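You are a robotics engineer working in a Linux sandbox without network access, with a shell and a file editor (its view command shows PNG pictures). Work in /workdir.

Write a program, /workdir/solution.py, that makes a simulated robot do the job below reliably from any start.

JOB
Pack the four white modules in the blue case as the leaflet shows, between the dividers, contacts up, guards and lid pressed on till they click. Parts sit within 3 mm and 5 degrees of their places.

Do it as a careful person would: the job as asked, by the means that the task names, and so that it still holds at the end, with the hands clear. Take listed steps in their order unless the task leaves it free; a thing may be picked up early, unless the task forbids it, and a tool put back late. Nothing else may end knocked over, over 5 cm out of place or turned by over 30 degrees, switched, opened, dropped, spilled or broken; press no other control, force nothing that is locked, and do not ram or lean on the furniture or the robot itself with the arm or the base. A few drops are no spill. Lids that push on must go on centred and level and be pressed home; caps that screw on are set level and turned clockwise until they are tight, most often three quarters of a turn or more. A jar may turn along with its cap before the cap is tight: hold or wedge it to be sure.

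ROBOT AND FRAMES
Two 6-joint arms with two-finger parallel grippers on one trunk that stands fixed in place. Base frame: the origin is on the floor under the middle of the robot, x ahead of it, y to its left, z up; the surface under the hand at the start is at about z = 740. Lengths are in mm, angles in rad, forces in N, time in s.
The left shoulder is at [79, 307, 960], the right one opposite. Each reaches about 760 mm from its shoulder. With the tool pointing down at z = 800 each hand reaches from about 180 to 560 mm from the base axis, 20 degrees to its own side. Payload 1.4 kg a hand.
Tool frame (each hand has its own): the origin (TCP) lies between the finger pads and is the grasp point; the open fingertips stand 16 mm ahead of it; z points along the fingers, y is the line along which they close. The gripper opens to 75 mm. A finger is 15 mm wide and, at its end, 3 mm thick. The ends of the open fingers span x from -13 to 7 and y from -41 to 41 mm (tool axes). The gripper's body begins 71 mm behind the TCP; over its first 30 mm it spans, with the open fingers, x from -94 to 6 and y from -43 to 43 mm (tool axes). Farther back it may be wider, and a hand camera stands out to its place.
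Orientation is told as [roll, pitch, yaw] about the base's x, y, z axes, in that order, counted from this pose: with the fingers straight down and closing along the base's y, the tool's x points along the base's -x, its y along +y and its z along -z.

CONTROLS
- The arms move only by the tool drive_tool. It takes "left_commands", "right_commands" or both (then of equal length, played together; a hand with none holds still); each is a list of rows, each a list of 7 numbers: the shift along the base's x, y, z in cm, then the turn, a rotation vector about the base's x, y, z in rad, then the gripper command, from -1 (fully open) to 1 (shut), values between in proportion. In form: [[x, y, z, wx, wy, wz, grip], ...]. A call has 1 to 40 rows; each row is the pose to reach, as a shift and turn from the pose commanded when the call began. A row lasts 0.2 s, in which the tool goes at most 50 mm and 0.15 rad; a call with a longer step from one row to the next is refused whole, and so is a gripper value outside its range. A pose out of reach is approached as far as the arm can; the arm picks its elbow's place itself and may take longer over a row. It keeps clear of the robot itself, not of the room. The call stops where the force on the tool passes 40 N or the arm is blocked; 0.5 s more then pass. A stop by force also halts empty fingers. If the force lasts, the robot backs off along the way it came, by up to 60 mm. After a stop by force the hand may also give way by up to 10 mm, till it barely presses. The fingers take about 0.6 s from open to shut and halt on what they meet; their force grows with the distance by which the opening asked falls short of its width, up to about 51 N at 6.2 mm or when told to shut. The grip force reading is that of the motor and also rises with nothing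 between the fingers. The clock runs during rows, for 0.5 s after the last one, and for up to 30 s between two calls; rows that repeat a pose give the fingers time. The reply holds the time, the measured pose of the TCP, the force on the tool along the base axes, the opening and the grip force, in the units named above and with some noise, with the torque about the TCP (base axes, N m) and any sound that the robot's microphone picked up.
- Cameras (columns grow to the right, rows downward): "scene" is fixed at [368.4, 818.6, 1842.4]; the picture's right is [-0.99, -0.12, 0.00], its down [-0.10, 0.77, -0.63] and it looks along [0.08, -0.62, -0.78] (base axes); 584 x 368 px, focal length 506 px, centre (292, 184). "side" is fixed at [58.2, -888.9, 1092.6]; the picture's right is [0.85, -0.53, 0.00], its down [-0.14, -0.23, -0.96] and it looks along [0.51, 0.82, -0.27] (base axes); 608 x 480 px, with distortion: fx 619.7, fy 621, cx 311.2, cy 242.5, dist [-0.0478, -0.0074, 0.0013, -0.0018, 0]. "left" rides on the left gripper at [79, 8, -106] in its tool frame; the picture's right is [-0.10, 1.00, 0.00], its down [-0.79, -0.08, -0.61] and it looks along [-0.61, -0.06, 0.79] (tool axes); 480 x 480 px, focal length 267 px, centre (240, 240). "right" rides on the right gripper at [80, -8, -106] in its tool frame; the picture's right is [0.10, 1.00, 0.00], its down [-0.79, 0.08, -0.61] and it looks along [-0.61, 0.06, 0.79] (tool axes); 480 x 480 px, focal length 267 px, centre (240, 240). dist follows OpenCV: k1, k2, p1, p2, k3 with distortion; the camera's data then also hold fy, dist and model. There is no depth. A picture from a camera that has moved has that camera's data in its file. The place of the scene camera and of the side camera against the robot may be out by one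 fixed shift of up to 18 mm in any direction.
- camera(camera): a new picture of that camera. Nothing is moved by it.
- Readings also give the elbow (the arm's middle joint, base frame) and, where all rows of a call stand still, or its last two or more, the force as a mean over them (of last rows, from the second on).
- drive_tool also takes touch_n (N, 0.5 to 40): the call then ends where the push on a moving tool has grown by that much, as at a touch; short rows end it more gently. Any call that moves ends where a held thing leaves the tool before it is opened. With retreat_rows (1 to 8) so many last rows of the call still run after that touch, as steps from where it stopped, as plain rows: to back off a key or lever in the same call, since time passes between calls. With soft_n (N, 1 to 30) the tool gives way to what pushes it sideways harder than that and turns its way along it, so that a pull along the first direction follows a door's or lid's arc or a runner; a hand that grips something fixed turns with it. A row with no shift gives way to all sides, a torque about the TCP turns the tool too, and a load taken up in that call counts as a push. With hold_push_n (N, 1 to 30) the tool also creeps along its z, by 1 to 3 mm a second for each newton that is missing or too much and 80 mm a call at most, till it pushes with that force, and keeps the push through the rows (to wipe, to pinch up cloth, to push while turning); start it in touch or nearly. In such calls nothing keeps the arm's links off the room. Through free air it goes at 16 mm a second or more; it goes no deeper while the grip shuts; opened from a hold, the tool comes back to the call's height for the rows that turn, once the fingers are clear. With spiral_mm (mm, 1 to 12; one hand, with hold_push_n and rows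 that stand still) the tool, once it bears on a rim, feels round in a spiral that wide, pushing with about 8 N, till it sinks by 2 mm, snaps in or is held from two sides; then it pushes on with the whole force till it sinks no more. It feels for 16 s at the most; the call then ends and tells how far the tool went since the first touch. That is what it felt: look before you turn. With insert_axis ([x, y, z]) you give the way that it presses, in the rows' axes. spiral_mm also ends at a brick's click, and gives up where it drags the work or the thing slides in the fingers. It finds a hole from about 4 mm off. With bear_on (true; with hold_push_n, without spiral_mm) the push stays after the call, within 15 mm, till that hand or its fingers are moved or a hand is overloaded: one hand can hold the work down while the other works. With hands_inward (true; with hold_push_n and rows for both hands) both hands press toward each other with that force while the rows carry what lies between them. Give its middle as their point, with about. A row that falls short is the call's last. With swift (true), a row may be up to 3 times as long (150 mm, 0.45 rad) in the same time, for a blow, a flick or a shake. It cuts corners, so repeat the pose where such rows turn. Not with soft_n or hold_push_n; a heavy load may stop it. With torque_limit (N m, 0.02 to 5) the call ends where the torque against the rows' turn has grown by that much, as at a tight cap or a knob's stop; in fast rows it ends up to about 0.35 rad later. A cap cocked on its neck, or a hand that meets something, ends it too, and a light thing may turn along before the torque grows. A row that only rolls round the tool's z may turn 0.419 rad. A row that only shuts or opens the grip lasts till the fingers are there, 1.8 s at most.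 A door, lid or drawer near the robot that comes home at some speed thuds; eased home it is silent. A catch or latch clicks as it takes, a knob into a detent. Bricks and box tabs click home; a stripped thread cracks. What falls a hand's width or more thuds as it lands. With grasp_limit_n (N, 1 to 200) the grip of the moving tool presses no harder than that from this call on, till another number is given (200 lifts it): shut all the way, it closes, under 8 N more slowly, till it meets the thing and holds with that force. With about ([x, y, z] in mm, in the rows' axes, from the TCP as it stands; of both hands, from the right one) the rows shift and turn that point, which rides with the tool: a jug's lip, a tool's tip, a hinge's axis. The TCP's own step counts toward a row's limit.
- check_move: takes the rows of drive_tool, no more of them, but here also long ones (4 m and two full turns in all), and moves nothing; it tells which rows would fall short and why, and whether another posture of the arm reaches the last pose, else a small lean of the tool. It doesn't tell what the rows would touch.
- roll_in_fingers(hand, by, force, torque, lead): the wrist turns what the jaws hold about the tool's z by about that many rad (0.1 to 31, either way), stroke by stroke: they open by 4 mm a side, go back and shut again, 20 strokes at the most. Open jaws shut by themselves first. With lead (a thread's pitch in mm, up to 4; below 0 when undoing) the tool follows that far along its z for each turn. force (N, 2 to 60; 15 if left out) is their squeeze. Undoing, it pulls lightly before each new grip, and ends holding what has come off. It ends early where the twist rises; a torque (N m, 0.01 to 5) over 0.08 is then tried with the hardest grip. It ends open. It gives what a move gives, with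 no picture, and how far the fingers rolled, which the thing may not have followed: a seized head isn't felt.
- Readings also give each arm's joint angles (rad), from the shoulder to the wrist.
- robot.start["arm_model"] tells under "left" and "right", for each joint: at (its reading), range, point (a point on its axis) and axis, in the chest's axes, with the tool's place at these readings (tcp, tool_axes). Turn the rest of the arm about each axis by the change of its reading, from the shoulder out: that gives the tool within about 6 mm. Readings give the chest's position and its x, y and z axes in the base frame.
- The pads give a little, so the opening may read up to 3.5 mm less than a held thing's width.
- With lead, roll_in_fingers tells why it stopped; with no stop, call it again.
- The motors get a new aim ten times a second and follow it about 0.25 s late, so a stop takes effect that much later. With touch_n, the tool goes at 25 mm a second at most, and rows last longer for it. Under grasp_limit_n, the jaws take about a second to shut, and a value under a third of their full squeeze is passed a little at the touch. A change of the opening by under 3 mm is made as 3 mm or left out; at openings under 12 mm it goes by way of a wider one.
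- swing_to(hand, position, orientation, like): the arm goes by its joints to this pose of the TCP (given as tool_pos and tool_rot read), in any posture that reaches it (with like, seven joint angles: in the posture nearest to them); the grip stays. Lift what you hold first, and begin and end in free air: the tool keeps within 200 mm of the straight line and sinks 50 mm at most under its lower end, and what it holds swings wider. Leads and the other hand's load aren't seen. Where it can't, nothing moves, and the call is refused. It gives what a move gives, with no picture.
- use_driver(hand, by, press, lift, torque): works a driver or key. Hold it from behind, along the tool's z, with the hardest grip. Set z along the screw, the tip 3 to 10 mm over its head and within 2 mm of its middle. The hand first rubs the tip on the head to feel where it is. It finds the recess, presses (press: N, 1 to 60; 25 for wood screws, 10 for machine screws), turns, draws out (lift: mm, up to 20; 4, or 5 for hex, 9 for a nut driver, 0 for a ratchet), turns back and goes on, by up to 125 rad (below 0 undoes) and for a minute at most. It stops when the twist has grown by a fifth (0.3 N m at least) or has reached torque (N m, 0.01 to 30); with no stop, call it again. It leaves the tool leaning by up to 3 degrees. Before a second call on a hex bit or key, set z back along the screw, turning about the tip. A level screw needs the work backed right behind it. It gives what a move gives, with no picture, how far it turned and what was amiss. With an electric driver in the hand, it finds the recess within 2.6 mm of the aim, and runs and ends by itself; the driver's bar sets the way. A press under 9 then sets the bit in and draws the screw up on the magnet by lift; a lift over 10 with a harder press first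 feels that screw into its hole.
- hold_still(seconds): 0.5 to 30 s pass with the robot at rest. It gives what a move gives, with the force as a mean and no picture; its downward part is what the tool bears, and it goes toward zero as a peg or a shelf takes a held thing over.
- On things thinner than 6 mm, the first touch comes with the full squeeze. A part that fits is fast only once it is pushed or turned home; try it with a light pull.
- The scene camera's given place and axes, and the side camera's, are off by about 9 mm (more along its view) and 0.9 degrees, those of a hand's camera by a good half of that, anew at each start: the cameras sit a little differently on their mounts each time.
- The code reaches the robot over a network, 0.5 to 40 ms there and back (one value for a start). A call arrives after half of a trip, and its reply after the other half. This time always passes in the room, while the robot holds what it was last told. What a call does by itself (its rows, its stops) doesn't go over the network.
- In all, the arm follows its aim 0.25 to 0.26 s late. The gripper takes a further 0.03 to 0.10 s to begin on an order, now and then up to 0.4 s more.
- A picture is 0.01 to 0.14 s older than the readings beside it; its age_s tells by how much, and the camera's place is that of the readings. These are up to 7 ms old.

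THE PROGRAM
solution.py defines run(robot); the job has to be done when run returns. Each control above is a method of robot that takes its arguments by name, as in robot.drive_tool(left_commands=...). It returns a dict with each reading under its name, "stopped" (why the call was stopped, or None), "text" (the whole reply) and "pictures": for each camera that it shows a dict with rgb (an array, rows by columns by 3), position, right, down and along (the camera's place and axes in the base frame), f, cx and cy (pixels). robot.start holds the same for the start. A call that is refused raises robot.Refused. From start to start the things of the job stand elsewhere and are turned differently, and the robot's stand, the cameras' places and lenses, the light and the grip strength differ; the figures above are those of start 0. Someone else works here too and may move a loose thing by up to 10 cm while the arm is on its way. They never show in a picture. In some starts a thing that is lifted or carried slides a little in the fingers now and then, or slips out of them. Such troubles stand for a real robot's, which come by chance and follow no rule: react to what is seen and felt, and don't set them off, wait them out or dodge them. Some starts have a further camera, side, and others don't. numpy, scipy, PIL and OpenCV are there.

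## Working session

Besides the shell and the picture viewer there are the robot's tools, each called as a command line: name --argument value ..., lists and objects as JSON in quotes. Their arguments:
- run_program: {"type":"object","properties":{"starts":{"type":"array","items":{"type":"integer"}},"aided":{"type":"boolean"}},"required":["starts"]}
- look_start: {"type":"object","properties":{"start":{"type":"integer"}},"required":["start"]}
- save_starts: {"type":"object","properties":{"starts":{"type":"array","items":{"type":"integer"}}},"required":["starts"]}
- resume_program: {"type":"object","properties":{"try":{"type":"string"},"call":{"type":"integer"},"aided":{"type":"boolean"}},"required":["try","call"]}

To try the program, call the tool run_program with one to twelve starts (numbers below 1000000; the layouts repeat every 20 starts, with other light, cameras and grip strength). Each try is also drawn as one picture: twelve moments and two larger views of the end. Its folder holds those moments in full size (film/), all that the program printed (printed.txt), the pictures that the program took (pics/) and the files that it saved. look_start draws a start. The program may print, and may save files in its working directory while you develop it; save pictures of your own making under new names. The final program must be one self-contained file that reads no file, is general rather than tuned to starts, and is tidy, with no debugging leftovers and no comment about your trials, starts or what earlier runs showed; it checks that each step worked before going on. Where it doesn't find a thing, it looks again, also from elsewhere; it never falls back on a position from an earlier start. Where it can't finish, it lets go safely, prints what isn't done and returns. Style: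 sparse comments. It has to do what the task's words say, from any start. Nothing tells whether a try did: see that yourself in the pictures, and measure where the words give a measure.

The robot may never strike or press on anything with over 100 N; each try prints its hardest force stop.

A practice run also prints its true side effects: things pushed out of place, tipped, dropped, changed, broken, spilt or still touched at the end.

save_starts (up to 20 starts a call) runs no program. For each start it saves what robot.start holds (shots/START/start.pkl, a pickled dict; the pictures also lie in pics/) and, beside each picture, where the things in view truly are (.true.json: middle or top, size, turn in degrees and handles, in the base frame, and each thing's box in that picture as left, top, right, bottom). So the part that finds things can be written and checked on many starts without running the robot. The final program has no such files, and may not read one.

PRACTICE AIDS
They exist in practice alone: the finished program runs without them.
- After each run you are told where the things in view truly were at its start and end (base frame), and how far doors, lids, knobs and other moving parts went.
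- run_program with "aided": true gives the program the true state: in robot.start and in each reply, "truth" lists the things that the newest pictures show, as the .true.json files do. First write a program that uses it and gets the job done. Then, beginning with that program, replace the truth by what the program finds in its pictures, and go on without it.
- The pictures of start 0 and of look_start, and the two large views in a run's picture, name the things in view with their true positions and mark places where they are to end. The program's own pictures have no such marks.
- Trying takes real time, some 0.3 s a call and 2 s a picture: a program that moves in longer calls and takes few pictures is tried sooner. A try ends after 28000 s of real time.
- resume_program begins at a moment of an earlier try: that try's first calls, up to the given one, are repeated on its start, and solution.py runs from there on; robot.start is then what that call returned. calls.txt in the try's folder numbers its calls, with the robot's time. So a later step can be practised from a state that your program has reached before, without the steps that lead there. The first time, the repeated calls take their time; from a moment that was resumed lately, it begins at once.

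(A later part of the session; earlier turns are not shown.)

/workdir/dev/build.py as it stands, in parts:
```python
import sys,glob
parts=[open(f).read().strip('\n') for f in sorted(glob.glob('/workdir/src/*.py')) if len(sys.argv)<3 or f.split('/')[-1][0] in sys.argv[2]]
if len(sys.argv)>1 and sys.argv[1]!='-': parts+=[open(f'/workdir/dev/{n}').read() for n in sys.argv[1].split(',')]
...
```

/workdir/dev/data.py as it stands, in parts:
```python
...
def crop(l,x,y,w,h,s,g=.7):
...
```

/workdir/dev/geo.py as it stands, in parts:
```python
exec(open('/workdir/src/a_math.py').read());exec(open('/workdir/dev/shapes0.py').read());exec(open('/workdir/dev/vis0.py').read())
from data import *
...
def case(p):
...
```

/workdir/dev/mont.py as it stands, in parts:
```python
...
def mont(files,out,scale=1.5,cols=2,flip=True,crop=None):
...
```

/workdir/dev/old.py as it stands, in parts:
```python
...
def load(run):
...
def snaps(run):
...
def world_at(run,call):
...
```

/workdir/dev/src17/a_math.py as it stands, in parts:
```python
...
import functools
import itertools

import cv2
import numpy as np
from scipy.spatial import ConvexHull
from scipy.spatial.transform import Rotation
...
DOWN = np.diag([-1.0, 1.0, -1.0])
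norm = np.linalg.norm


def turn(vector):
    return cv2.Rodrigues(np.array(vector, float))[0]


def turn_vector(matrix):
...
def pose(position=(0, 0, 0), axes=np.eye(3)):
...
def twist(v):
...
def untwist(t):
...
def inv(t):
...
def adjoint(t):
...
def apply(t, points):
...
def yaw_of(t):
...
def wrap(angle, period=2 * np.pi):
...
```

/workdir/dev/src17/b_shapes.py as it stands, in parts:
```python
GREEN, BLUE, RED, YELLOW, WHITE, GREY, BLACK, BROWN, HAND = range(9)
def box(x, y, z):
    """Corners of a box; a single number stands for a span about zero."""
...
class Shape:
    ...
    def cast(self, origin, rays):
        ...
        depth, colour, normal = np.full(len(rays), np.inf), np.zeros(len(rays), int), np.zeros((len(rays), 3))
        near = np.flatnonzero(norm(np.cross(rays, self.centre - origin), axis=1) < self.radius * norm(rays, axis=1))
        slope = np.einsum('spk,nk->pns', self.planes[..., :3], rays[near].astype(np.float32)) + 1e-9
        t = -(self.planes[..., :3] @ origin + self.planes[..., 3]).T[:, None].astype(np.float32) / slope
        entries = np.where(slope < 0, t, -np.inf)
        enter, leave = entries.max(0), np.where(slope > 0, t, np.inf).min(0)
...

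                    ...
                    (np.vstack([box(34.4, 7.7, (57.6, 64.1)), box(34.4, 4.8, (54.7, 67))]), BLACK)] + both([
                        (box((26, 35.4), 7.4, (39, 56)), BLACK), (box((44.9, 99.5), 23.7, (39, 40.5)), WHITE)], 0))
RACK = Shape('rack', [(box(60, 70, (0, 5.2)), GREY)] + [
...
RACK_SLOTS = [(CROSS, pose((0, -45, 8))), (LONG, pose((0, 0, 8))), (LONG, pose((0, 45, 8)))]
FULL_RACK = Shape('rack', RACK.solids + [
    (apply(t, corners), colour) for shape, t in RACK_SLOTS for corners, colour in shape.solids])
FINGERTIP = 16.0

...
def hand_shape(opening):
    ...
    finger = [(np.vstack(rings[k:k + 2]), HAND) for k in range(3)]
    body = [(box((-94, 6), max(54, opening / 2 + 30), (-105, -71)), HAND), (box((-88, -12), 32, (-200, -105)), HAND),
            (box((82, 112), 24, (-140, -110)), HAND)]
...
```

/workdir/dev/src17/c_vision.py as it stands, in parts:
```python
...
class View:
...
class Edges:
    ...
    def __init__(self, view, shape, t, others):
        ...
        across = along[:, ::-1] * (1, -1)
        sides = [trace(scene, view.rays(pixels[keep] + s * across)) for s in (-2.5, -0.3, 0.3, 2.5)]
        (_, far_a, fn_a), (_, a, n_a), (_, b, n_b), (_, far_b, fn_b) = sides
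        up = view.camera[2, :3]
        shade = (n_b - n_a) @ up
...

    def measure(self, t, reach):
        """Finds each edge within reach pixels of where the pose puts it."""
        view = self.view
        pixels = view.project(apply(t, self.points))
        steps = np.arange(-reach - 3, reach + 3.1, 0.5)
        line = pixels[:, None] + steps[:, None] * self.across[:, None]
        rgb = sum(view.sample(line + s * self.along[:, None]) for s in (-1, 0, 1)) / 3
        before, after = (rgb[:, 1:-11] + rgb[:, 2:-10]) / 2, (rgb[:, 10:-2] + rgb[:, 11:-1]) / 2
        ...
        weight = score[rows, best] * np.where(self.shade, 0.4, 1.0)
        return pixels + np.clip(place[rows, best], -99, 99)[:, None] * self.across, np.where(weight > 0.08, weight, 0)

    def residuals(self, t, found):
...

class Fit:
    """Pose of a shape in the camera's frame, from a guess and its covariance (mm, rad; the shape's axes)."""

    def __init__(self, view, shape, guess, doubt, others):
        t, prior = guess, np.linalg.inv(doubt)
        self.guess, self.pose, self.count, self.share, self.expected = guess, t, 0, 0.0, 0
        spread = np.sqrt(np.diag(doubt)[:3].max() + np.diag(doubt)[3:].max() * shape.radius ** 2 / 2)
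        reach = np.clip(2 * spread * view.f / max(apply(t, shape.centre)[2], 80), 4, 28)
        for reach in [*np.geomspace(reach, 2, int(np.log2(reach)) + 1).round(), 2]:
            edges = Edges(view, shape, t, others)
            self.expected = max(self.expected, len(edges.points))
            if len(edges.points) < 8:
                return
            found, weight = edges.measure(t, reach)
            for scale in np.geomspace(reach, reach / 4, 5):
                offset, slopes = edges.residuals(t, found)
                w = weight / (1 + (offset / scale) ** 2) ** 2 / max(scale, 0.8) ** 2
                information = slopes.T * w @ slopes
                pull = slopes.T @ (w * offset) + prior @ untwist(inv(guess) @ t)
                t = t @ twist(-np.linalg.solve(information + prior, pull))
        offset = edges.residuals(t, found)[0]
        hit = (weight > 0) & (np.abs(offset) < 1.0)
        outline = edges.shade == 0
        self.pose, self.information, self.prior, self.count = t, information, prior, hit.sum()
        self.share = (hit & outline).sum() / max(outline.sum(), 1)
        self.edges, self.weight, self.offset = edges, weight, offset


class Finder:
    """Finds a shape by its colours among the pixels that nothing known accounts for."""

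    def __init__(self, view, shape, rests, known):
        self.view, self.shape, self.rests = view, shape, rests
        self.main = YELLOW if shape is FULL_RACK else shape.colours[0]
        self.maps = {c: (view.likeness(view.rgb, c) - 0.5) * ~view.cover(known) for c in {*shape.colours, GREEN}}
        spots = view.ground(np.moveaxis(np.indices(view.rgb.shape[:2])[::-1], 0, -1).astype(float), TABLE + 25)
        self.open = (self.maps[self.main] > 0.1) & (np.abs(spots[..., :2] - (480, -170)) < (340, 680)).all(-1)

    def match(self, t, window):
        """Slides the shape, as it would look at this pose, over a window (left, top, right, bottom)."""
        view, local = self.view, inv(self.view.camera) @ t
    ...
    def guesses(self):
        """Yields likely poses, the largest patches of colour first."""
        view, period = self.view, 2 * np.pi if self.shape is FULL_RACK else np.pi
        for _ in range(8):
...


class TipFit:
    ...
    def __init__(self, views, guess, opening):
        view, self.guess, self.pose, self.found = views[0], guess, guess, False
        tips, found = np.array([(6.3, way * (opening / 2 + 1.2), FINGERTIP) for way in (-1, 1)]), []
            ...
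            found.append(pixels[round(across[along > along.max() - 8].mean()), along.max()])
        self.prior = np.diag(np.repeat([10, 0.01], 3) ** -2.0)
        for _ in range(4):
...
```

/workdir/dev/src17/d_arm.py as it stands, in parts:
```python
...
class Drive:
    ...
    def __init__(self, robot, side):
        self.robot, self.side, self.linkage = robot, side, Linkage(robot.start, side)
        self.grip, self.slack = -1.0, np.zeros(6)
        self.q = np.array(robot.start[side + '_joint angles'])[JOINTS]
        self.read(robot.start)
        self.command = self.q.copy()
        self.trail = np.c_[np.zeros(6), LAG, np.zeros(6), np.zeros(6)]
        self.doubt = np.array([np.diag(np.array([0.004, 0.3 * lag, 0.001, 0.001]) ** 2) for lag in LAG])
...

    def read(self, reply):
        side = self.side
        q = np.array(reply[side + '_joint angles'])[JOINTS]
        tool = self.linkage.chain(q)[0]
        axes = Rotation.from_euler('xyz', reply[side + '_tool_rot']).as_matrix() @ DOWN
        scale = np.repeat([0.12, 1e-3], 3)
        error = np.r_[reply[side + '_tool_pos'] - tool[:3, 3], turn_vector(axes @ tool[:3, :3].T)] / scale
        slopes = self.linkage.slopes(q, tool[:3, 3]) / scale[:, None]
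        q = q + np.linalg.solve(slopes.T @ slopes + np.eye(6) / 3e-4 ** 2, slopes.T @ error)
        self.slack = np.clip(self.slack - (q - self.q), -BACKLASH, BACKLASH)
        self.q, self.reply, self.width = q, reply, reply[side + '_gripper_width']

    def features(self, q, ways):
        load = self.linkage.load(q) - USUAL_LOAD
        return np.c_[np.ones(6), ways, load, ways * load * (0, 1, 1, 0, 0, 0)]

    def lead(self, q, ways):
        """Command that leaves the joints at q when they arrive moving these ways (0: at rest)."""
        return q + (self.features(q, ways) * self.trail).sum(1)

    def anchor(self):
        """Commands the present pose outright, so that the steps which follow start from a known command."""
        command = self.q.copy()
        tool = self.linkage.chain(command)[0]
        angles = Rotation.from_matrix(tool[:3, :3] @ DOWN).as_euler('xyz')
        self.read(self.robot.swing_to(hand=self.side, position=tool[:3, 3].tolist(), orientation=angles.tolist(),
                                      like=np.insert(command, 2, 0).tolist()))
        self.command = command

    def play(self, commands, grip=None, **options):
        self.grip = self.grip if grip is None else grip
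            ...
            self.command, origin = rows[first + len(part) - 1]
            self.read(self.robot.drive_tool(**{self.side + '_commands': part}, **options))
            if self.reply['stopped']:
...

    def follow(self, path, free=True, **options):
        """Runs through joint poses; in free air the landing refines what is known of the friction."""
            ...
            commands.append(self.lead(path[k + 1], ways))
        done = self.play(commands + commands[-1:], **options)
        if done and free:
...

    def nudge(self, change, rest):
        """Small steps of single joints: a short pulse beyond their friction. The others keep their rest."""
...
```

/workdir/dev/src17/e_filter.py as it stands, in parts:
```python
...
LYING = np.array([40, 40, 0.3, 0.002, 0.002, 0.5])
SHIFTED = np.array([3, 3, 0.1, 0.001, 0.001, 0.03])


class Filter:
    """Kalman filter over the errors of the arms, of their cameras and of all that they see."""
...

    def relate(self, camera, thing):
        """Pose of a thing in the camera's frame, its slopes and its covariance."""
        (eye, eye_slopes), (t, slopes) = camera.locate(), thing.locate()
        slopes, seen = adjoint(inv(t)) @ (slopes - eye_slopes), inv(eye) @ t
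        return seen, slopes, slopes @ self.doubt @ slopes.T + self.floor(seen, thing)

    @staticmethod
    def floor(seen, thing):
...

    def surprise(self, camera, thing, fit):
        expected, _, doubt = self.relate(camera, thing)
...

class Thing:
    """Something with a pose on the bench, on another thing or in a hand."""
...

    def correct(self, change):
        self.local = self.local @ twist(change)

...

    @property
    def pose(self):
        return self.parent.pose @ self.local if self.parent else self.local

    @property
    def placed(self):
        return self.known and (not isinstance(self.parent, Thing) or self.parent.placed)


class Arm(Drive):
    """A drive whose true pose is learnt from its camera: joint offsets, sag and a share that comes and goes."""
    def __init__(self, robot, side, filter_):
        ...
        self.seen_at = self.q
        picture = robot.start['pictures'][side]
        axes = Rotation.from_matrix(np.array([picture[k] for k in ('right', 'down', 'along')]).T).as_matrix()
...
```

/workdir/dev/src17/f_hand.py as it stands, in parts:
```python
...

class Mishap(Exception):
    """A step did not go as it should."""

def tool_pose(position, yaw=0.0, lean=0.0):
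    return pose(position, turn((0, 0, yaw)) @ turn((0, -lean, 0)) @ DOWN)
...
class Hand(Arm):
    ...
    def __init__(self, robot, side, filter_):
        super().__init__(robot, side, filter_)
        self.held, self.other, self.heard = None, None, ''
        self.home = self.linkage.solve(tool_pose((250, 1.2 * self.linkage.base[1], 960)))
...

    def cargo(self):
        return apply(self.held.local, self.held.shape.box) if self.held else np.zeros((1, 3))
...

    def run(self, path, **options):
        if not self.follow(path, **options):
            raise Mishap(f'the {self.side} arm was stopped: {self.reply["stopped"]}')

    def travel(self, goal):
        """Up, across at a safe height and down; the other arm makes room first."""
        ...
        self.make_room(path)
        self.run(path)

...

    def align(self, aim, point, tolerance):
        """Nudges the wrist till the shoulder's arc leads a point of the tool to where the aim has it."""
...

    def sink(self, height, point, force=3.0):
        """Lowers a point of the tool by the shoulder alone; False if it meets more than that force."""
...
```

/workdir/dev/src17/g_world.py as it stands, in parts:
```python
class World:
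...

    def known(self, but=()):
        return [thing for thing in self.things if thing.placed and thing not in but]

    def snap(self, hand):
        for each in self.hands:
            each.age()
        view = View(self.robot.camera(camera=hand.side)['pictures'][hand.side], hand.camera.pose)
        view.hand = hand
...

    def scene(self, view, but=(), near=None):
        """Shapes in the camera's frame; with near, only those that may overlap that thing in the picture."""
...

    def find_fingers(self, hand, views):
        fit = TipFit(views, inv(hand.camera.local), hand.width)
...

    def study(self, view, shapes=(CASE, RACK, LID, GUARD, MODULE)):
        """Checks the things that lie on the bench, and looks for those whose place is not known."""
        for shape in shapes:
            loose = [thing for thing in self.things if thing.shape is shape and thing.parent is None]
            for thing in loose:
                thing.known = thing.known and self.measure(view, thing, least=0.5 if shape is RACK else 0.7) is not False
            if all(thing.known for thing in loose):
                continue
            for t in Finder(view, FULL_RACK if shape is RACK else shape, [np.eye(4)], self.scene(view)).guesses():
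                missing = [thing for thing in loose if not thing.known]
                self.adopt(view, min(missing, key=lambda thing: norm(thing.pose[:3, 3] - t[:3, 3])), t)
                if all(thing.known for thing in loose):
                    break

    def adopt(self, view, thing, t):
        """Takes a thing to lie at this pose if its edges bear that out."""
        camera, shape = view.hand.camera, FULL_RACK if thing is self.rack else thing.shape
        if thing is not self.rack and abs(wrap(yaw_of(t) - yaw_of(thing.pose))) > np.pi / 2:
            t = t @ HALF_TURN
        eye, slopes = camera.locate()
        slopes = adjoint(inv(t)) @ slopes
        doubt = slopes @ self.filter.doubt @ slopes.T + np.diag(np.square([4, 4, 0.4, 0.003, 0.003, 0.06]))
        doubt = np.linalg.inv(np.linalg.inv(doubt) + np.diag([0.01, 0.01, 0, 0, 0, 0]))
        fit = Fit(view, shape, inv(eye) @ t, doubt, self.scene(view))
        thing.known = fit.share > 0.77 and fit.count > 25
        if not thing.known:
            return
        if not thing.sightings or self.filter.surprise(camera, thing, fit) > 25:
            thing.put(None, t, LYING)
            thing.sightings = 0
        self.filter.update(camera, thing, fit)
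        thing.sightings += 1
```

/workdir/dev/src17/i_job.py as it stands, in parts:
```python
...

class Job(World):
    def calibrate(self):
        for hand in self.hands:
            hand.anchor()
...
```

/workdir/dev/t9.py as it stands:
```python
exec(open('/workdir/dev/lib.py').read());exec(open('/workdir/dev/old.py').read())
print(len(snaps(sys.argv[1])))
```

View /workdir/view/a.png

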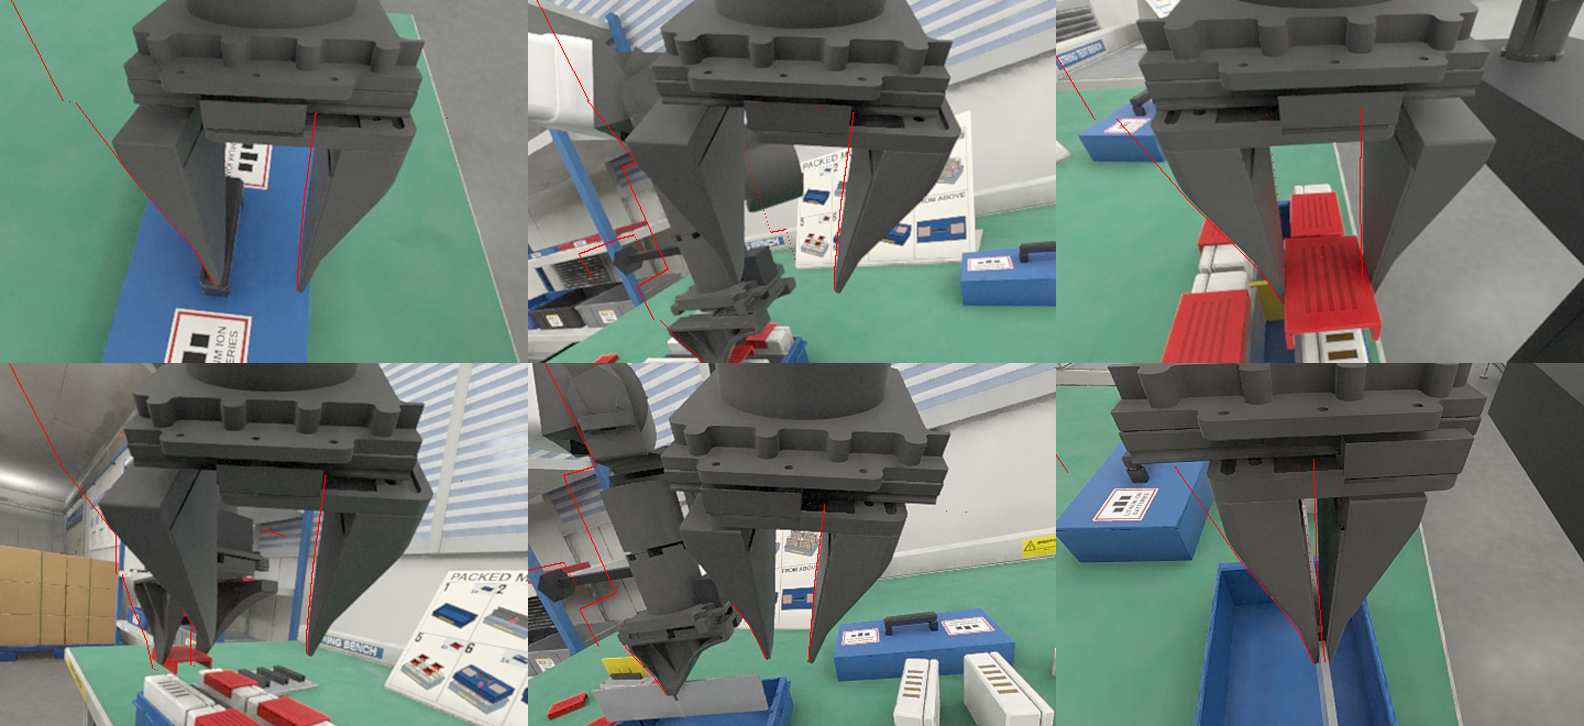

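```bash
cd /workdir && python3 - <<'E'
import re
def sub(f,a,b):
    s=open(f).read();assert s.count(a)==1,(f,a,s.count(a));open(f,'w').write(s.replace(a,b))
def between(f,a,b,new):
    s=open(f).read();i=s.index(a);j=s.index(b,i) if b else len(s);open(f,'w').write(s[:i]+new+s[j:])
sub('src/a_math.py',"from scipy.spatial import ConvexHull","from scipy.linalg import block_diag\nfrom scipy.spatial import ConvexHull")
sub('src/b_shapes.py',"(-105, -71)), HAND)","(-105, -61)), HAND)")
between('src/b_shapes.py',"FULL_RACK = ","FINGERTIP =","")
sub('src/b_shapes.py',"""* norm(rays, axis=1))
""","""* norm(rays, axis=1))
        if not len(near):
            return depth, colour, normal
""")
sub('src/c_vision.py',"""        sides = [trace(scene, view.rays(pixels[keep] + s * across)) for s in (-2.5, -0.3, 0.3, 2.5)]
        (_, far_a, fn_a), (_, a, n_a), (_, b, n_b), (_, far_b, fn_b) = sides
""","""        _, colours, normals = trace(scene, view.rays(np.vstack([pixels[keep] + s * across for s in (-2.5, -0.3, 0.3, 2.5)])))
        (far_a, a, b, far_b), (fn_a, n_a, n_b, fn_b) = colours.reshape(4, -1), normals.reshape(4, -1, 3)
""")
sub('src/c_vision.py',"""        view = self.view
        pixels = view.project(apply(t, self.points))
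        steps""","""        view = self.view
        pixels = view.project(apply(t, self.points))
        if not len(pixels):
            return pixels, np.zeros(0)
        steps""")
between('src/c_vision.py',"class Fit:","class Finder:",'''class Fit:
    """Pose of a shape in the camera's frame, and what its edges tell about that pose."""

    def __init__(self, shape, guess):
        self.shape, self.pose = shape, guess

    def search(self, view, others, reach):
        self.edges = Edges(view, self.shape, self.pose, others)
        self.found, self.weight = self.edges.measure(self.pose, reach)

    def weigh(self, scale):
        offset, slopes = self.edges.residuals(self.pose, self.found)
        w = self.weight / (1 + (offset / scale) ** 2) ** 2 / max(scale, 0.8) ** 2
        self.information, self.pull = slopes.T * w @ slopes, -slopes.T @ (w * offset)
        hit, outline = (self.weight > 0) & (np.abs(offset) < 1.0), self.edges.shade == 0
        self.hits, self.expected = (hit & outline).sum(), outline.sum()


def share(fits):
    return sum(fit.hits for fit in fits) / max(sum(fit.expected for fit in fits), 1)


def fit_together(view, items, doubt, others):
    """Fits (shape, guess) pairs from coarse to fine; doubt is their joint covariance (mm, rad; each shape's axes)."""
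    fits, prior, reaches = [Fit(*item) for item in items], np.linalg.inv(doubt), []
    for fit, variance in zip(fits, np.diag(doubt).reshape(-1, 6)):
        spread = np.sqrt(variance[:3].max() + variance[3:].max() * fit.shape.radius ** 2 / 2)
        reaches.append(np.clip(2 * spread * view.f / max(apply(fit.pose, fit.shape.centre)[2], 80), 4, 28))
    stages = np.geomspace(reaches, 2, int(np.log2(max(reaches))) + 1).round()
    for stage in [*stages, stages[-1]]:
        for fit, reach in zip(fits, stage):
            fit.search(view, others + [(other.shape, other.pose) for other in fits if other is not fit], reach)
        for scales in np.geomspace(stage, stage / 4, 5):
            for fit, scale in zip(fits, scales):
                fit.weigh(scale)
            moved = np.concatenate([untwist(inv(guess) @ fit.pose) for fit, (_, guess) in zip(fits, items)])
            steps = np.linalg.solve(block_diag(*(fit.information for fit in fits)) + prior,
                                    np.concatenate([fit.pull for fit in fits]) - prior @ moved)
            for fit, step in zip(fits, steps.reshape(-1, 6)):
                fit.pose = fit.pose @ twist(step)
    for fit in fits:
        fit.weigh(0.5)
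    return fits


''')
sub('src/c_vision.py',"""    def __init__(self, view, shape, rests, known):
        self.view, self.shape, self.rests = view, shape, rests
        self.main = YELLOW if shape is FULL_RACK else shape.colours[0]
""","""    def __init__(self, view, shape, rests, known):
        self.view, self.shape, self.rests = view, shape, rests
        self.main, self.period = (YELLOW, 2 * np.pi) if shape.name == RACK.name else (shape.colours[0], np.pi)
""")
sub('src/c_vision.py',"view, period = self.view, 2 * np.pi if self.shape is FULL_RACK else np.pi","view, period = self.view, self.period")
sub('src/c_vision.py',"view, self.guess, self.pose, self.found = views[0], guess, guess, False","view, self.pose, self.found = views[0], guess, False")
between('src/c_vision.py',"        self.prior = np.diag(np.repeat([10, 0.01], 3)",None,'''        prior, step = np.diag(np.repeat([10, 0.01], 3) ** -2.0), np.zeros(6)
        for _ in range(5):
            self.pose = self.pose @ twist(step)
            pixels = [view.project(apply(self.pose @ twist(v), tips)).ravel() for v in np.eye(7, 6) * 1e-3]
            slopes, miss = (np.array(pixels[:6]) - pixels[6]).T / 1e-3, np.ravel(found) - pixels[6]
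            self.information, self.pull = slopes.T @ slopes, slopes.T @ miss
            step = np.linalg.solve(self.information + prior, self.pull - prior @ untwist(inv(guess) @ self.pose))
        self.found = norm(miss) < 3 and norm(self.pose[:3, 3] - guess[:3, 3]) < 18
''')
between('src/e_filter.py',"    def relate(self","    @staticmethod",'''    def relate(self, camera, thing):
        """Pose of a thing in the camera's frame, its slopes and the least error of a fit."""
        (eye, eye_slopes), (t, slopes) = camera.locate(), thing.locate()
        seen = inv(eye) @ t
        return seen, adjoint(inv(t)) @ (slopes - eye_slopes), self.floor(seen, thing)

''')
between('src/e_filter.py',"    def surprise(self","class Thing:",'''    def weigh(self, camera, thing, fit):
        expected, slopes, floor = self.relate(camera, thing)
        doubt = slopes @ self.doubt @ slopes.T + floor
        evidence = fit.information @ untwist(inv(expected) @ fit.pose) + fit.pull
        return slopes, doubt, evidence, np.linalg.inv(np.eye(6) + fit.information @ doubt)

    def surprise(self, camera, thing, fit):
        _, doubt, evidence, damping = self.weigh(camera, thing, fit)
        return damping @ evidence @ doubt @ damping @ evidence

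    def update(self, camera, thing, fit):
        slopes, _, evidence, damping = self.weigh(camera, thing, fit)
        gain = self.doubt @ slopes.T @ damping
        self.doubt -= gain @ fit.information @ slopes @ self.doubt
        self.doubt = (self.doubt + self.doubt.T) / 2
        change = gain @ evidence
        for member in self.members:
            member.correct(change[member.slots])


''')
sub('src/e_filter.py',"""SHIFTED = np.array([3, 3, 0.1, 0.001, 0.001, 0.03])
""","""SHIFTED = np.array([3, 3, 0.1, 0.001, 0.001, 0.03])
SLID = np.array([1.5, 0.5, 1.5, 0.008, 0.03, 0.008])
SEATED = np.array([0.8, 0.5, 1.0, 0.012, 0.012, 0.01])
""")
sub('src/e_filter.py',"""    @property
    def placed(self):
        return self.known and (not isinstance(self.parent, Thing) or self.parent.placed)
""","""    @property
    def root(self):
        \"\"\"The thing on the bench or in a hand that this one moves with.\"\"\"
        return self.parent.root if isinstance(self.parent, Thing) else self

    @property
    def stray(self):
        \"\"\"How far it may have moved unseen.\"\"\"
        return SHIFTED if self.parent is None else SLID if self.root is self else 0.3 * SEATED
""")
between('src/g_world.py',"    def known(self","    def snap(",'''    def known(self, but=()):
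        return [thing for thing in self.things if thing.root.known and thing not in but]

    def family(self, root):
        return [thing for thing in self.things if thing.root is root]

''')
between('src/g_world.py',"    def scene(self","    def find_fingers(",'''    def scene(self, view, but=()):
        """Shapes in the camera's frame."""
        view.camera = view.hand.camera.pose
        items = [(hand_shape(round(hand.width)), hand.pose) for hand in self.hands]
        items += [(thing.shape, thing.pose) for thing in self.known(but)]
        return [(shape, inv(view.camera) @ t) for shape, t in items]

    def fit(self, view, things, widen):
        guesses, slopes, floors = zip(*(self.filter.relate(view.hand.camera, thing) for thing in things))
        doubt, slopes = 2 * self.filter.doubt, np.vstack(slopes)
        for thing in things:
            doubt[thing.slots, thing.slots] += (thing.stray * (widen if thing.root is thing else 1)) ** 2
        items = [(thing.shape, guess) for thing, guess in zip(things, guesses)]
        return fit_together(view, items, slopes @ doubt @ slopes.T + block_diag(*floors), self.scene(view, things))

    def measure(self, view, roots, least=0.6):
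        """Fits these things and all that they hold. For each: True if it is there, False if not, None if hidden."""
        things, best = [thing for root in roots for thing in self.family(root)], -1
        for widen in (1, 4):
            trial = self.fit(view, things, widen)
            if share(trial) > best:
                fits, best, stretch = dict(zip(things, trial)), share(trial), widen
            groups = {root: [fits[thing] for thing in self.family(root)] for root in roots}
            if all(share(group) > 0.75 or sum(fit.expected for fit in group) < 20 for group in groups.values()):
                break
        verdicts, camera = {}, view.hand.camera
        for thing, fit in fits.items():
            group = groups[thing.root]
            judged = group if thing.root is thing else [fit]
            enough = sum(each.expected for each in judged) >= 20
            verdicts[thing] = share(group) >= least and share(judged) >= least if enough else None
        good = [thing for thing, fit in fits.items() if verdicts[thing] and share([fit]) > 0.5]
        for root in {thing.root for thing in good if self.filter.surprise(camera, thing, fits[thing]) > 22}:
            root.loosen(2 * stretch * root.stray)
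        for thing in sorted(good, key=lambda thing: -fits[thing].hits):
            if self.filter.surprise(camera, thing, fits[thing]) < 40:
                self.filter.update(camera, thing, fits[thing])
                thing.sightings += 1
        return verdicts

''')
between('src/g_world.py',"    def study(self",None,'''    def study(self, view, shapes=(CASE, RACK, LID, GUARD, MODULE)):
        """Checks the things that lie on the bench, and looks for those whose place is not known."""
        loose = [thing for thing in self.things if thing.shape in shapes and thing.parent is None]
        if any(thing.known for thing in loose):
            verdicts = self.measure(view, [thing for thing in loose if thing.known])
            for thing in loose:
                thing.known = thing.known and (verdicts[thing] is not False or thing is self.rack)
        for shape in shapes:
            missing = [thing for thing in loose if thing.shape is shape and not thing.known]
            if not missing:
                continue
            whole = Shape(shape.name, [(apply(inv(missing[0].pose) @ part.pose, corners), colour)
                                       for part in self.family(missing[0]) for corners, colour in part.shape.solids])
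            for t in Finder(view, whole, [np.eye(4)], self.scene(view)).guesses():
                thing = min(missing, key=lambda thing: norm(thing.pose[:3, 3] - t[:3, 3]))
                if self.adopt(view, thing, t):
                    missing.remove(thing)
                if not missing:
                    break

    def adopt(self, view, thing, t):
        """Takes a thing to lie at this pose if its edges bear that out."""
        camera, before = view.hand.camera, thing.local
        if thing is not self.rack and abs(wrap(yaw_of(t) - yaw_of(before))) > np.pi / 2:
            t = t @ HALF_TURN
        thing.put(None, t, LYING)
        self.filter.update(camera, thing, Hint(inv(camera.pose) @ t, np.diag([0.04, 0.04, 0, 0, 0, 400]), np.zeros(6)))
        thing.sightings = 0
        if not self.measure(view, [thing], least=0.77)[thing]:
            thing.local, thing.known = before, False
        return thing.known
''')
s=open('src/g_world.py').read()
open('src/g_world.py','w').write("Hint = collections.namedtuple('Hint', 'pose information pull')\n\n\n"+s)
between('src/i_job.py',"SLID = ","\n\nclass Job","")
E
cat > dev/lib.py <<'E'
import glob,pickle,sys,time,os
sys.path.insert(0,'/workdir/dev')
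for f in sorted(glob.glob('/workdir/src/*.py')): exec(compile(open(f).read(),f,'exec'))
np.set_printoptions(precision=1,suppress=True,linewidth=170)
from mont import mont
from layouts import layout
def draw(view,fits,scale=2):
    im=cv2.resize(view.rgb.astype(np.uint8)[:,:,::-1],None,fx=scale,fy=scale,interpolation=cv2.INTER_CUBIC)
    im=np.clip(255*(im/255.)**.75,0,255).astype(np.uint8)
    for f in fits:
        px=view.project(apply(f.pose,f.edges.points));off=f.edges.residuals(f.pose,f.found)[0]
        for p,w,o in zip(px,f.weight,off):
            col=(0,255,0) if w>0 and abs(o)<.5 else (0,255,255) if w>0 and abs(o)<1 else (255,0,255) if w>0 else (0,0,255)
            cv2.circle(im,tuple(np.round(((p+.5)*scale-.5)*8).astype(int)),6,col,-1,cv2.LINE_AA,3)
    return im[::-1,::-1].copy()
def label(fits): return ' '.join('%s%d/%d'%(f.shape.name[:2],f.hits,f.expected) for f in fits if f.expected)
def picture(view,fits,text,scale=1.1,crop=None):
    im=draw(view,fits,scale)
    if crop: im=im[int(crop[1]*scale):int(crop[3]*scale),int(crop[0]*scale):int(crop[2]*scale)].copy()
    cv2.putText(im,text,(5,18),0,.45,(0,255,255));return im
E
cat > dev/t11.py <<'E'
# joint fit with present code on old snapshots: t11.py RUN a b [-p calls]
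exec(open('/workdir/dev/lib.py').read());exec(open('/workdir/dev/old.py').read())
run=sys.argv[1];pic='-p' in sys.argv
calls=list(map(int,sys.argv[3:])) if pic else [c for c in snaps(run) if int(sys.argv[2])<=c<=int(sys.argv[3])]
_fit=World.fit;F=[]
def fit(s,*a): F.append(_fit(s,*a));return F[-1]
World.fit=fit;ims=[]
for c in calls:
    J,v=world_at(run,c);F.clear();t0=time.time();held=[h.held for h in J.hands if h.held]
    J.case.known=True
    roots=[J.case]+held+([J.lid] if c>629 else []);rel=lambda:inv(J.case.pose)@(held[0].pose if held else v.hand.pose);b=rel()
    V=J.measure(v,roots);best=max(F,key=share)
    print(v.call,v.hand.side[0],len(F),'%.2f %.1fs'%(share(best),time.time()-t0),''.join({True:'T',False:'F',None:'-'}[None if x is None else bool(x)] for x in V.values()),(rel()-b)[:3,3],label(best) if pic else '')
    ims.append(picture(v,best,str(v.call),1.1))
if pic: mont(ims,'/workdir/view/a.png',1,3,False)
E
python3 dev/t11.py 017_start0 -p 472 476 477 591 595 650
```

```text
472 r 1 0.97 1.4s T-T--T-TTT [1.8 1.1 0.8] ca312/315 cr1/1 lo25/33 lo2/2 mo17/17 mo25/27 mo12/12 mo35/37 gu34/34 gu23/23
476 r 2 0.91 3.0s T-F--T-TT- [-6.2  8.5  1. ] ca285/287 cr2/2 lo16/34 lo1/2 mo13/14 mo17/23 mo6/8 mo45/45 gu22/30 gu15/17
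477 l 2 0.69 2.0s TFFTTTT-TT [ 8.  -8.2  0.5] ca7/13 cr4/32 lo27/81 lo21/24 mo25/27 mo30/39 mo25/27 mo16/16 gu71/78 gu39/46
591 r 2 0.92 3.4s T------TTTTT [ 4.6 -3.7  2.8] ca337/358 lo2/4 lo0/1 mo18/18 mo13/19 mo11/15 mo45/45 gu71/71 gu50/53 gu54/56 gu23/36
595 r 2 0.90 3.4s T------FTTTT [ 4.6 -4.6 -0.1] ca331/352 lo5/19 lo0/1 mo19/19 mo17/19 mo11/12 mo12/23 gu70/70 gu54/56 gu41/49 gu25/28
650 r 2 0.70 0.7s ------------T [ 0.5 -1.  -0.9] li192/276
```

View /workdir/view/a.png

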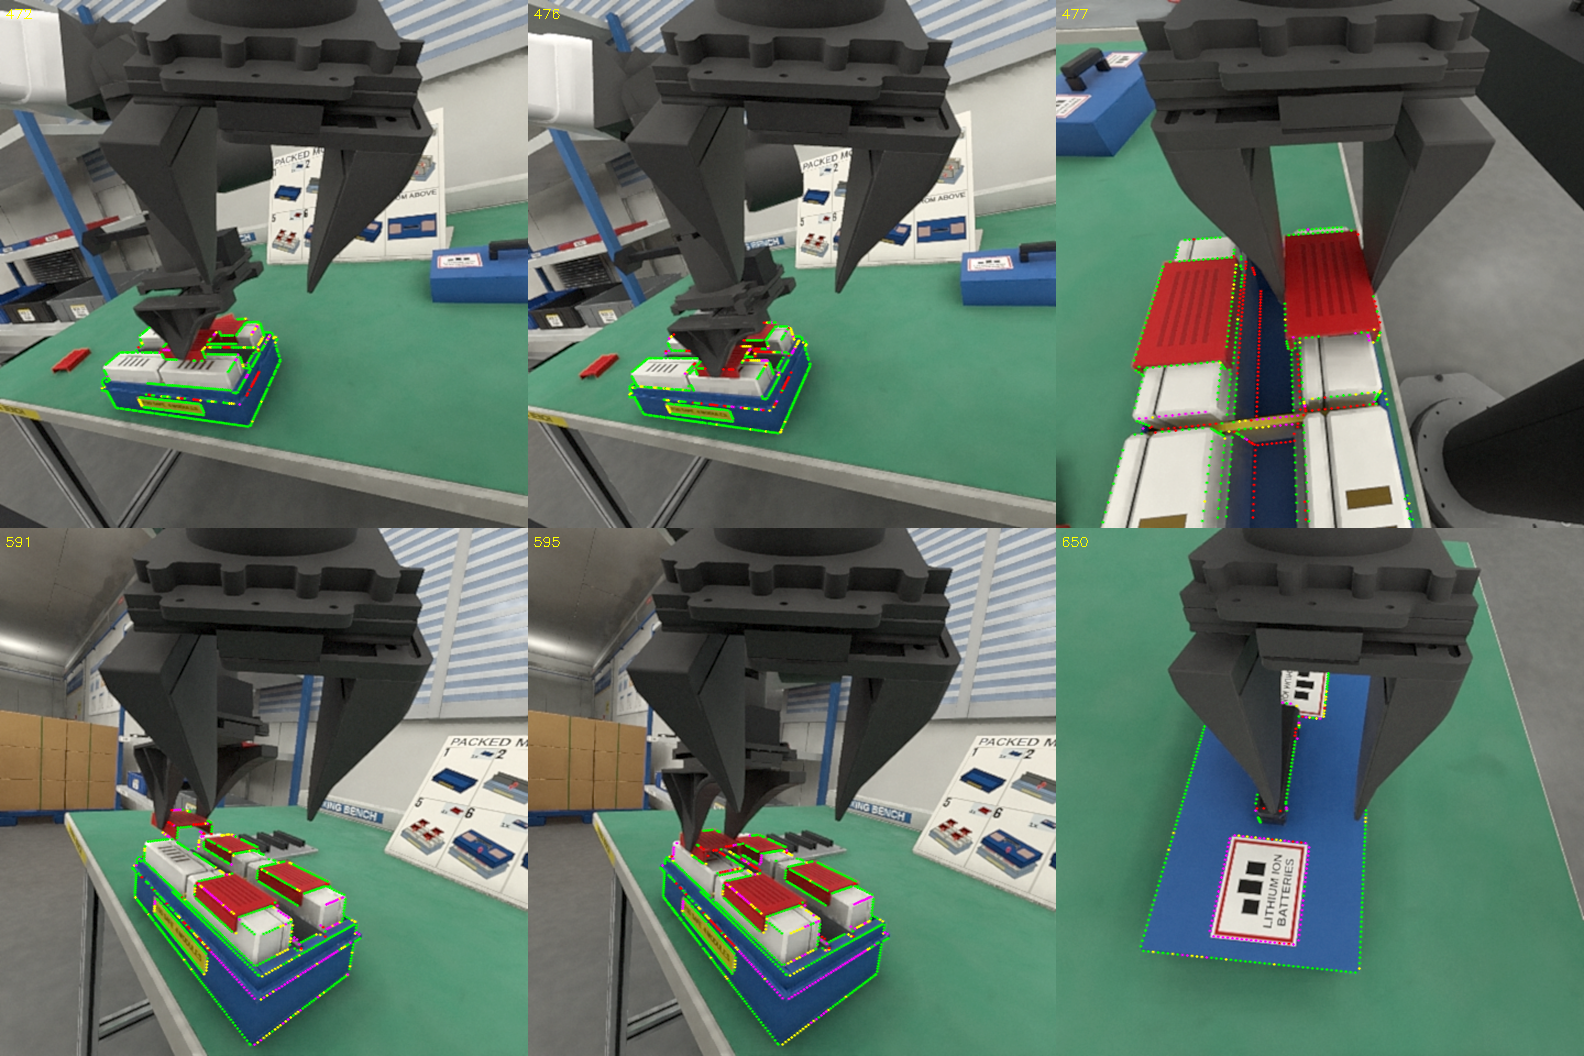

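```bash
cd /workdir && python3 - <<'E'
exec(open('/workdir/dev/lib.py').read());exec(open('/workdir/dev/old.py').read())
st,L=load('017_start0')
for c in range(470,480):
    n,k,e=L[c-1];print(c,n,list(k.values())[0] if n=='camera' else list(k)[0],e.get('time_s'),e.get('right_joint angles'),e.get('right_force'),e.get('left_force'),[ (p.get('age_s'),np.round(p['position'],1)) for p in e.get('pictures',{}).values()])
print(L[471][2].keys(), L[471][2]['pictures']['right'].keys())
for c in (650,645,638):
    J,v=world_at('017_start0',c);J.lid.known=True
    f=J.fit(v,[J.lid],1)[0];off=f.edges.residuals(f.pose,f.found);P=f.edges.points;ok=f.weight>0
    for name,m,ax in [('y+',abs(P[:,1]-23.7)<.01,1),('y-',abs(P[:,1]+23.7)<.01,1)]+[('x%d'%x,abs(P[:,0]-x)<.01,0) for x in(44.9,99.5,-44.9,-99.5)]:
        for sgn in(1,-1):
            mm=m&ok&(P[:,2]>40.45)&(P[:,0]*sgn>0)
            if mm.sum()>3: print(c,name,sgn,mm.sum(),'%.2f'%np.median(-off[0][mm]/off[1][mm,ax]),end=' | ')
    print()
E
```

```text
470 drive_tool left_commands 723.6 [-0.25, -0.112, 0.0, 2.016, 1.237, 1.576, -0.248] [-2.4, 2.0, -0.7] [-1.9, 3.7, 1.4] []
471 drive_tool right_commands 726.7 [0.129, -0.688, 0.0, 2.461, 0.759, 1.206, 0.03] [1.2, -1.4, 2.3] [-1.7, 2.8, -0.2] []
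472 camera right None None None None [(0.09, array([ 135.9, -271.7,  994.6]))]
473 camera left None None None None [(0.11, array([343.2,  27.7, 950. ]))]
474 drive_tool left_commands 729.6 [0.133, -0.688, 0.0, 2.463, 0.745, 1.204, 0.04] [1.5, -0.9, 1.8] [5.1, -5.7, -0.1] []
475 drive_tool left_commands 730.7 [0.133, -0.688, 0.0, 2.463, 0.745, 1.204, 0.04] [1.2, -0.9, 0.9] [-1.1, 2.5, -0.6] []
476 camera right None None None None [(0.11, array([ 136.7, -270.6,  994.2]))]
477 camera left None None None None [(0.086, array([341.8,  29.6, 934.1]))]
478 drive_tool left_commands 732.9 [0.133, -0.688, 0.0, 2.463, 0.745, 1.204, 0.04] [0.6, -0.5, 1.9] [0.1, 0.5, -0.5] []
479 drive_tool left_commands 734.0 [0.133, -0.688, 0.0, 2.464, 0.745, 1.203, 0.04] [0.7, -0.6, 2.4] [-1.4, 2.1, 0.6] []
dict_keys(['stopped', 'text', 'taken', 'truth', 'pictures']) dict_keys(['position', 'right', 'down', 'along', 'f', 'cx', 'cy', 'age_s', 'rgb'])
650 y+ -1 21 -0.89 | 650 y- 1 16 0.41 | 650 y- -1 21 1.01 | 650 x44 1 4 0.16 | 650 x-44 -1 14 -0.72 | 650 x-99 -1 16 -0.62 | 
645 y+ 1 16 -0.16 | 645 y+ -1 20 -0.44 | 645 y- 1 13 0.63 | 645 y- -1 13 0.30 | 645 x44 1 16 0.85 | 645 x99 1 14 1.06 | 645 x-44 -1 11 -1.28 | 645 x-99 -1 4 -1.57 | 
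```

```bash
cd /workdir && cat > dev/ed.py <<'E'
def sub(f,a,b):
    f='/workdir/src/'+f if '/' not in f else f
    s=open(f).read();assert s.count(a)==1,(f,a,s.count(a));open(f,'w').write(s.replace(a,b))
def between(f,a,b,new):
    f='/workdir/src/'+f if '/' not in f else f
    s=open(f).read();i=s.index(a);j=s.index(b,i) if b else len(s);open(f,'w').write(s[:i]+new+s[j:])
E
python3 - <<'E'
exec(open('/workdir/dev/ed.py').read())
sub('b_shapes.py',"box((44.9, 99.5), 23.7,","box((45.7, 100.5), 23.1,")
sub('c_vision.py',"""            return pixels, np.zeros(0)
""","""            return pixels, np.zeros(0), np.zeros(0, bool)
""")
sub('c_vision.py',"""        return pixels + np.clip(place[rows, best], -99, 99)[:, None] * self.across, np.where(weight > 0.08, weight, 0)
""","""        lit = np.log(rgb.mean(2).max(1) + 8) > view.cast[2] - 0.45
        return pixels + np.clip(place[rows, best], -99, 99)[:, None] * self.across, weight * (weight > 0.08), lit
""")
sub('c_vision.py','''"""Finds each edge within reach pixels of where the pose puts it."""''','''"""Finds each edge within reach pixels of where the pose puts it, and tells which are not in deep shade."""''')
sub('c_vision.py',"self.found, self.weight = self","self.found, self.weight, self.lit = self")
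sub('c_vision.py',"(hit & outline).sum(), outline.sum()","(hit & outline).sum(), ((hit | self.lit) & outline).sum()")
sub('a_math.py',"import itertools\n","import itertools\nimport re\n")
sub('a_math.py',"norm = np.linalg.norm\n",'''norm = np.linalg.norm


class Mishap(Exception):
    """A step did not go as it should."""
''')
between('f_hand.py',"class Mishap","def tool_pose","")
between('d_arm.py',"        self.grip, self.slack =","        self.command = self.q.copy()\n        self.trail",'''        self.grip, self.slack, self.other, self.adrift, self.clicks = -1.0, np.zeros(6), None, True, 0
        self.q = np.array(robot.start[side + '_joint angles'])[JOINTS]
        self.read(robot.start)
''')
between('d_arm.py',"    def read(self","    def features",'''    def read(self, reply):
        side = self.side
        axes = Rotation.from_euler('xyz', reply[side + '_tool_rot']).as_matrix() @ DOWN
        self.refine(np.array(reply[side + '_joint angles'])[JOINTS], 3e-4, pose(reply[side + '_tool_pos'], axes))
        self.width = reply[side + '_gripper_width']

    def refine(self, q, spread, reading):
        """Takes the joint angles near q that agree with the tool's pose as it is read."""
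        tool, scale = self.linkage.chain(q)[0], np.repeat([0.12, 1e-3], 3)
        error = np.r_[reading[:3, 3] - tool[:3, 3], turn_vector(reading[:3, :3] @ tool[:3, :3].T)] / scale
        slopes = self.linkage.slopes(q, tool[:3, 3]) / scale[:, None]
        q = q + np.linalg.solve(slopes.T @ slopes + np.eye(6) / spread ** 2, slopes.T @ error)
        self.q, self.slack = q, np.clip(self.slack - (q - self.q), -BACKLASH, BACKLASH)

    def call(self, control, **details):
        try:
            reply = getattr(self.robot, control)(**details)
        except self.robot.Refused as refusal:
            self.adrift = True
            raise Mishap(f'a move of the {self.side} arm was refused') from refusal
        self.read(reply)
        self.other.read(reply)
        self.clicks += len(re.findall('snap|click', ' '.join(re.findall('heard.*', reply['text']))))
        if reply['stopped'] or 'out of reach' in reply['text']:
            self.command, self.adrift = self.q.copy(), True
            self.other.adrift |= bool(reply['stopped'])
            raise Mishap(f'the {self.side} arm did not get to its aim')

''')
between('d_arm.py',"        command = self.q.copy()\n        tool","    def play",'''        self.command, self.adrift = self.q.copy(), False
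        tool = self.linkage.chain(self.command)[0]
        angles = Rotation.from_matrix(tool[:3, :3] @ DOWN).as_euler('xyz')
        self.call('swing_to', hand=self.side, position=tool[:3, 3].tolist(), orientation=angles.tolist(),
                  like=np.insert(self.command, 2, 0).tolist())

''')
between('d_arm.py',"            self.read(self.robot.drive_tool","    def follow",'''            self.call('drive_tool', **{self.side + '_commands': part}, **options)

''')
sub('d_arm.py',"def follow(self, path, free=True, **options):","def follow(self, path, free=True):")
between('d_arm.py',"        done = self.play(","    def nudge",'''        self.play(commands + commands[-1:])
        if free and not self.adrift:
            features = self.features(self.q, ways)
            surprise = self.command - self.lead(self.q, ways)
            self.doubt[:, 0, 0] += (0.001 * np.minimum(np.abs(steps).sum(), 1)) ** 2
            for j in np.flatnonzero((run > 0.015) & ((self.q - path[0]) * ways > 0.005) & (np.abs(surprise) < 0.04)):
                gain = self.doubt[j] @ features[j] / (features[j] @ self.doubt[j] @ features[j] + 0.002 ** 2)
                self.trail[j] += gain * surprise[j]
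                self.doubt[j] -= np.outer(gain, features[j] @ self.doubt[j])

''')
between('e_filter.py',"        picture = robot.start['pictures'][side]","    def correct(self, change):\n        self.errors",'''        self.mount = inv(self.pose) @ camera_pose(robot.start['pictures'][side])
        self.camera = Thing(filter_, None)
        self.camera.put(self, self.mount, np.repeat([4.5, 0.008], 3))

''')
sub('e_filter.py',"class Filter:",'''def camera_pose(picture):
    axes = np.array([picture[way] for way in ('right', 'down', 'along')]).T
    return pose(picture['position'], Rotation.from_matrix(axes).as_matrix())


class Filter:''')
between('g_world.py',"        for each in self.hands:\n            each.age()","    def scene",'''        picture = self.robot.camera(camera=hand.side)['pictures'][hand.side]
        hand.refine(hand.q, 3e-3, camera_pose(picture) @ inv(hand.mount))
        for each in self.hands:
            each.age()
        view = View(picture, hand.camera.pose)
        view.hand = hand
        return view

''')
between('f_hand.py',"        self.held, self.other, self.heard","    def cargo",'''        self.held = None
        self.home = self.linkage.solve(tool_pose((250, 1.2 * self.linkage.base[1], 960)))

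''')
between('f_hand.py',"    def run(self","    def travel","")
s=open('/workdir/src/f_hand.py').read().replace('self.run(','self.follow(');open('/workdir/src/f_hand.py','w').write(s)
between('f_hand.py',"    def align(","    def sink",'''    def align(self, aim, point, tolerance, clear=-9.0):
        """Nudges the wrist till the shoulder's arc leads a point of the tool down to where the aim has it."""
        joints, rest = [1, 3, 4, 5], self.lead(self.q, np.zeros(6))
        for _ in range(10):
            here, lever = apply(self.pose, point), self.lever(self.q)
            slopes = self.linkage.slopes(self.q + self.bias(self.q), here)[[0, 1, 2, 5]][:, joints]
            error = np.r_[apply(aim, point) - here, turn_vector(aim[:3, :3] @ self.pose[:3, :3].T)[2]]
            change = np.zeros(6)
            change[joints] = np.linalg.solve(slopes, error)
            if change[1] * lever < clear:
                change = SHOULDER * (change[1] - (clear + 2) / lever)
            else:
                change *= np.abs(change) * (0, 0, 0, 280, 200, 100) > tolerance
            if not change.any():
                return
            self.nudge(np.clip(change, -0.03, 0.03), rest)
            rest = self.command

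''')
E
python3 - <<'E'
exec(open('/workdir/dev/lib.py').read());exec(open('/workdir/dev/old.py').read())
# how well does the picture's pose agree with the last reading?
st,L=load('017_start0');F=Filter()
class R: start=st
H={s:Arm(R,s,F) for s in('left','right')};D=[]
for n,k,e in L:
    if n=='camera':
        h=H[k['camera']];q=h.q;t=h.linkage.chain(q)[0];rd=camera_pose(e['pictures'][h.side])@inv(h.mount);h.refine(q,3e-3,rd)
        D.append(np.r_[(h.q-q)*1e3,untwist(inv(t)@rd)[:3],untwist(inv(h.linkage.chain(h.q)[0])@rd)*[1,1,1,1e3,1e3,1e3]])
    else:
        for h in H.values(): h.read(e)
D=np.array(D);np.set_printoptions(precision=2);print(np.median(D,0));print(np.percentile(abs(D),50,0));print(np.percentile(abs(D),95,0))
E
```

```text
[ 0.15 -0.33 -0.32  0.39 -0.05 -0.49 -0.11 -0.12 -0.21 -0.   -0.   -0.01  0.02  0.1  -0.06]
[0.63 0.8  0.9  0.61 0.57 1.06 0.23 0.28 0.24 0.01 0.01 0.01 0.19 0.21 0.09]
[3.08 4.06 3.82 3.07 2.06 2.66 1.79 0.88 0.93 0.06 0.04 0.04 0.87 0.94 0.34]
```

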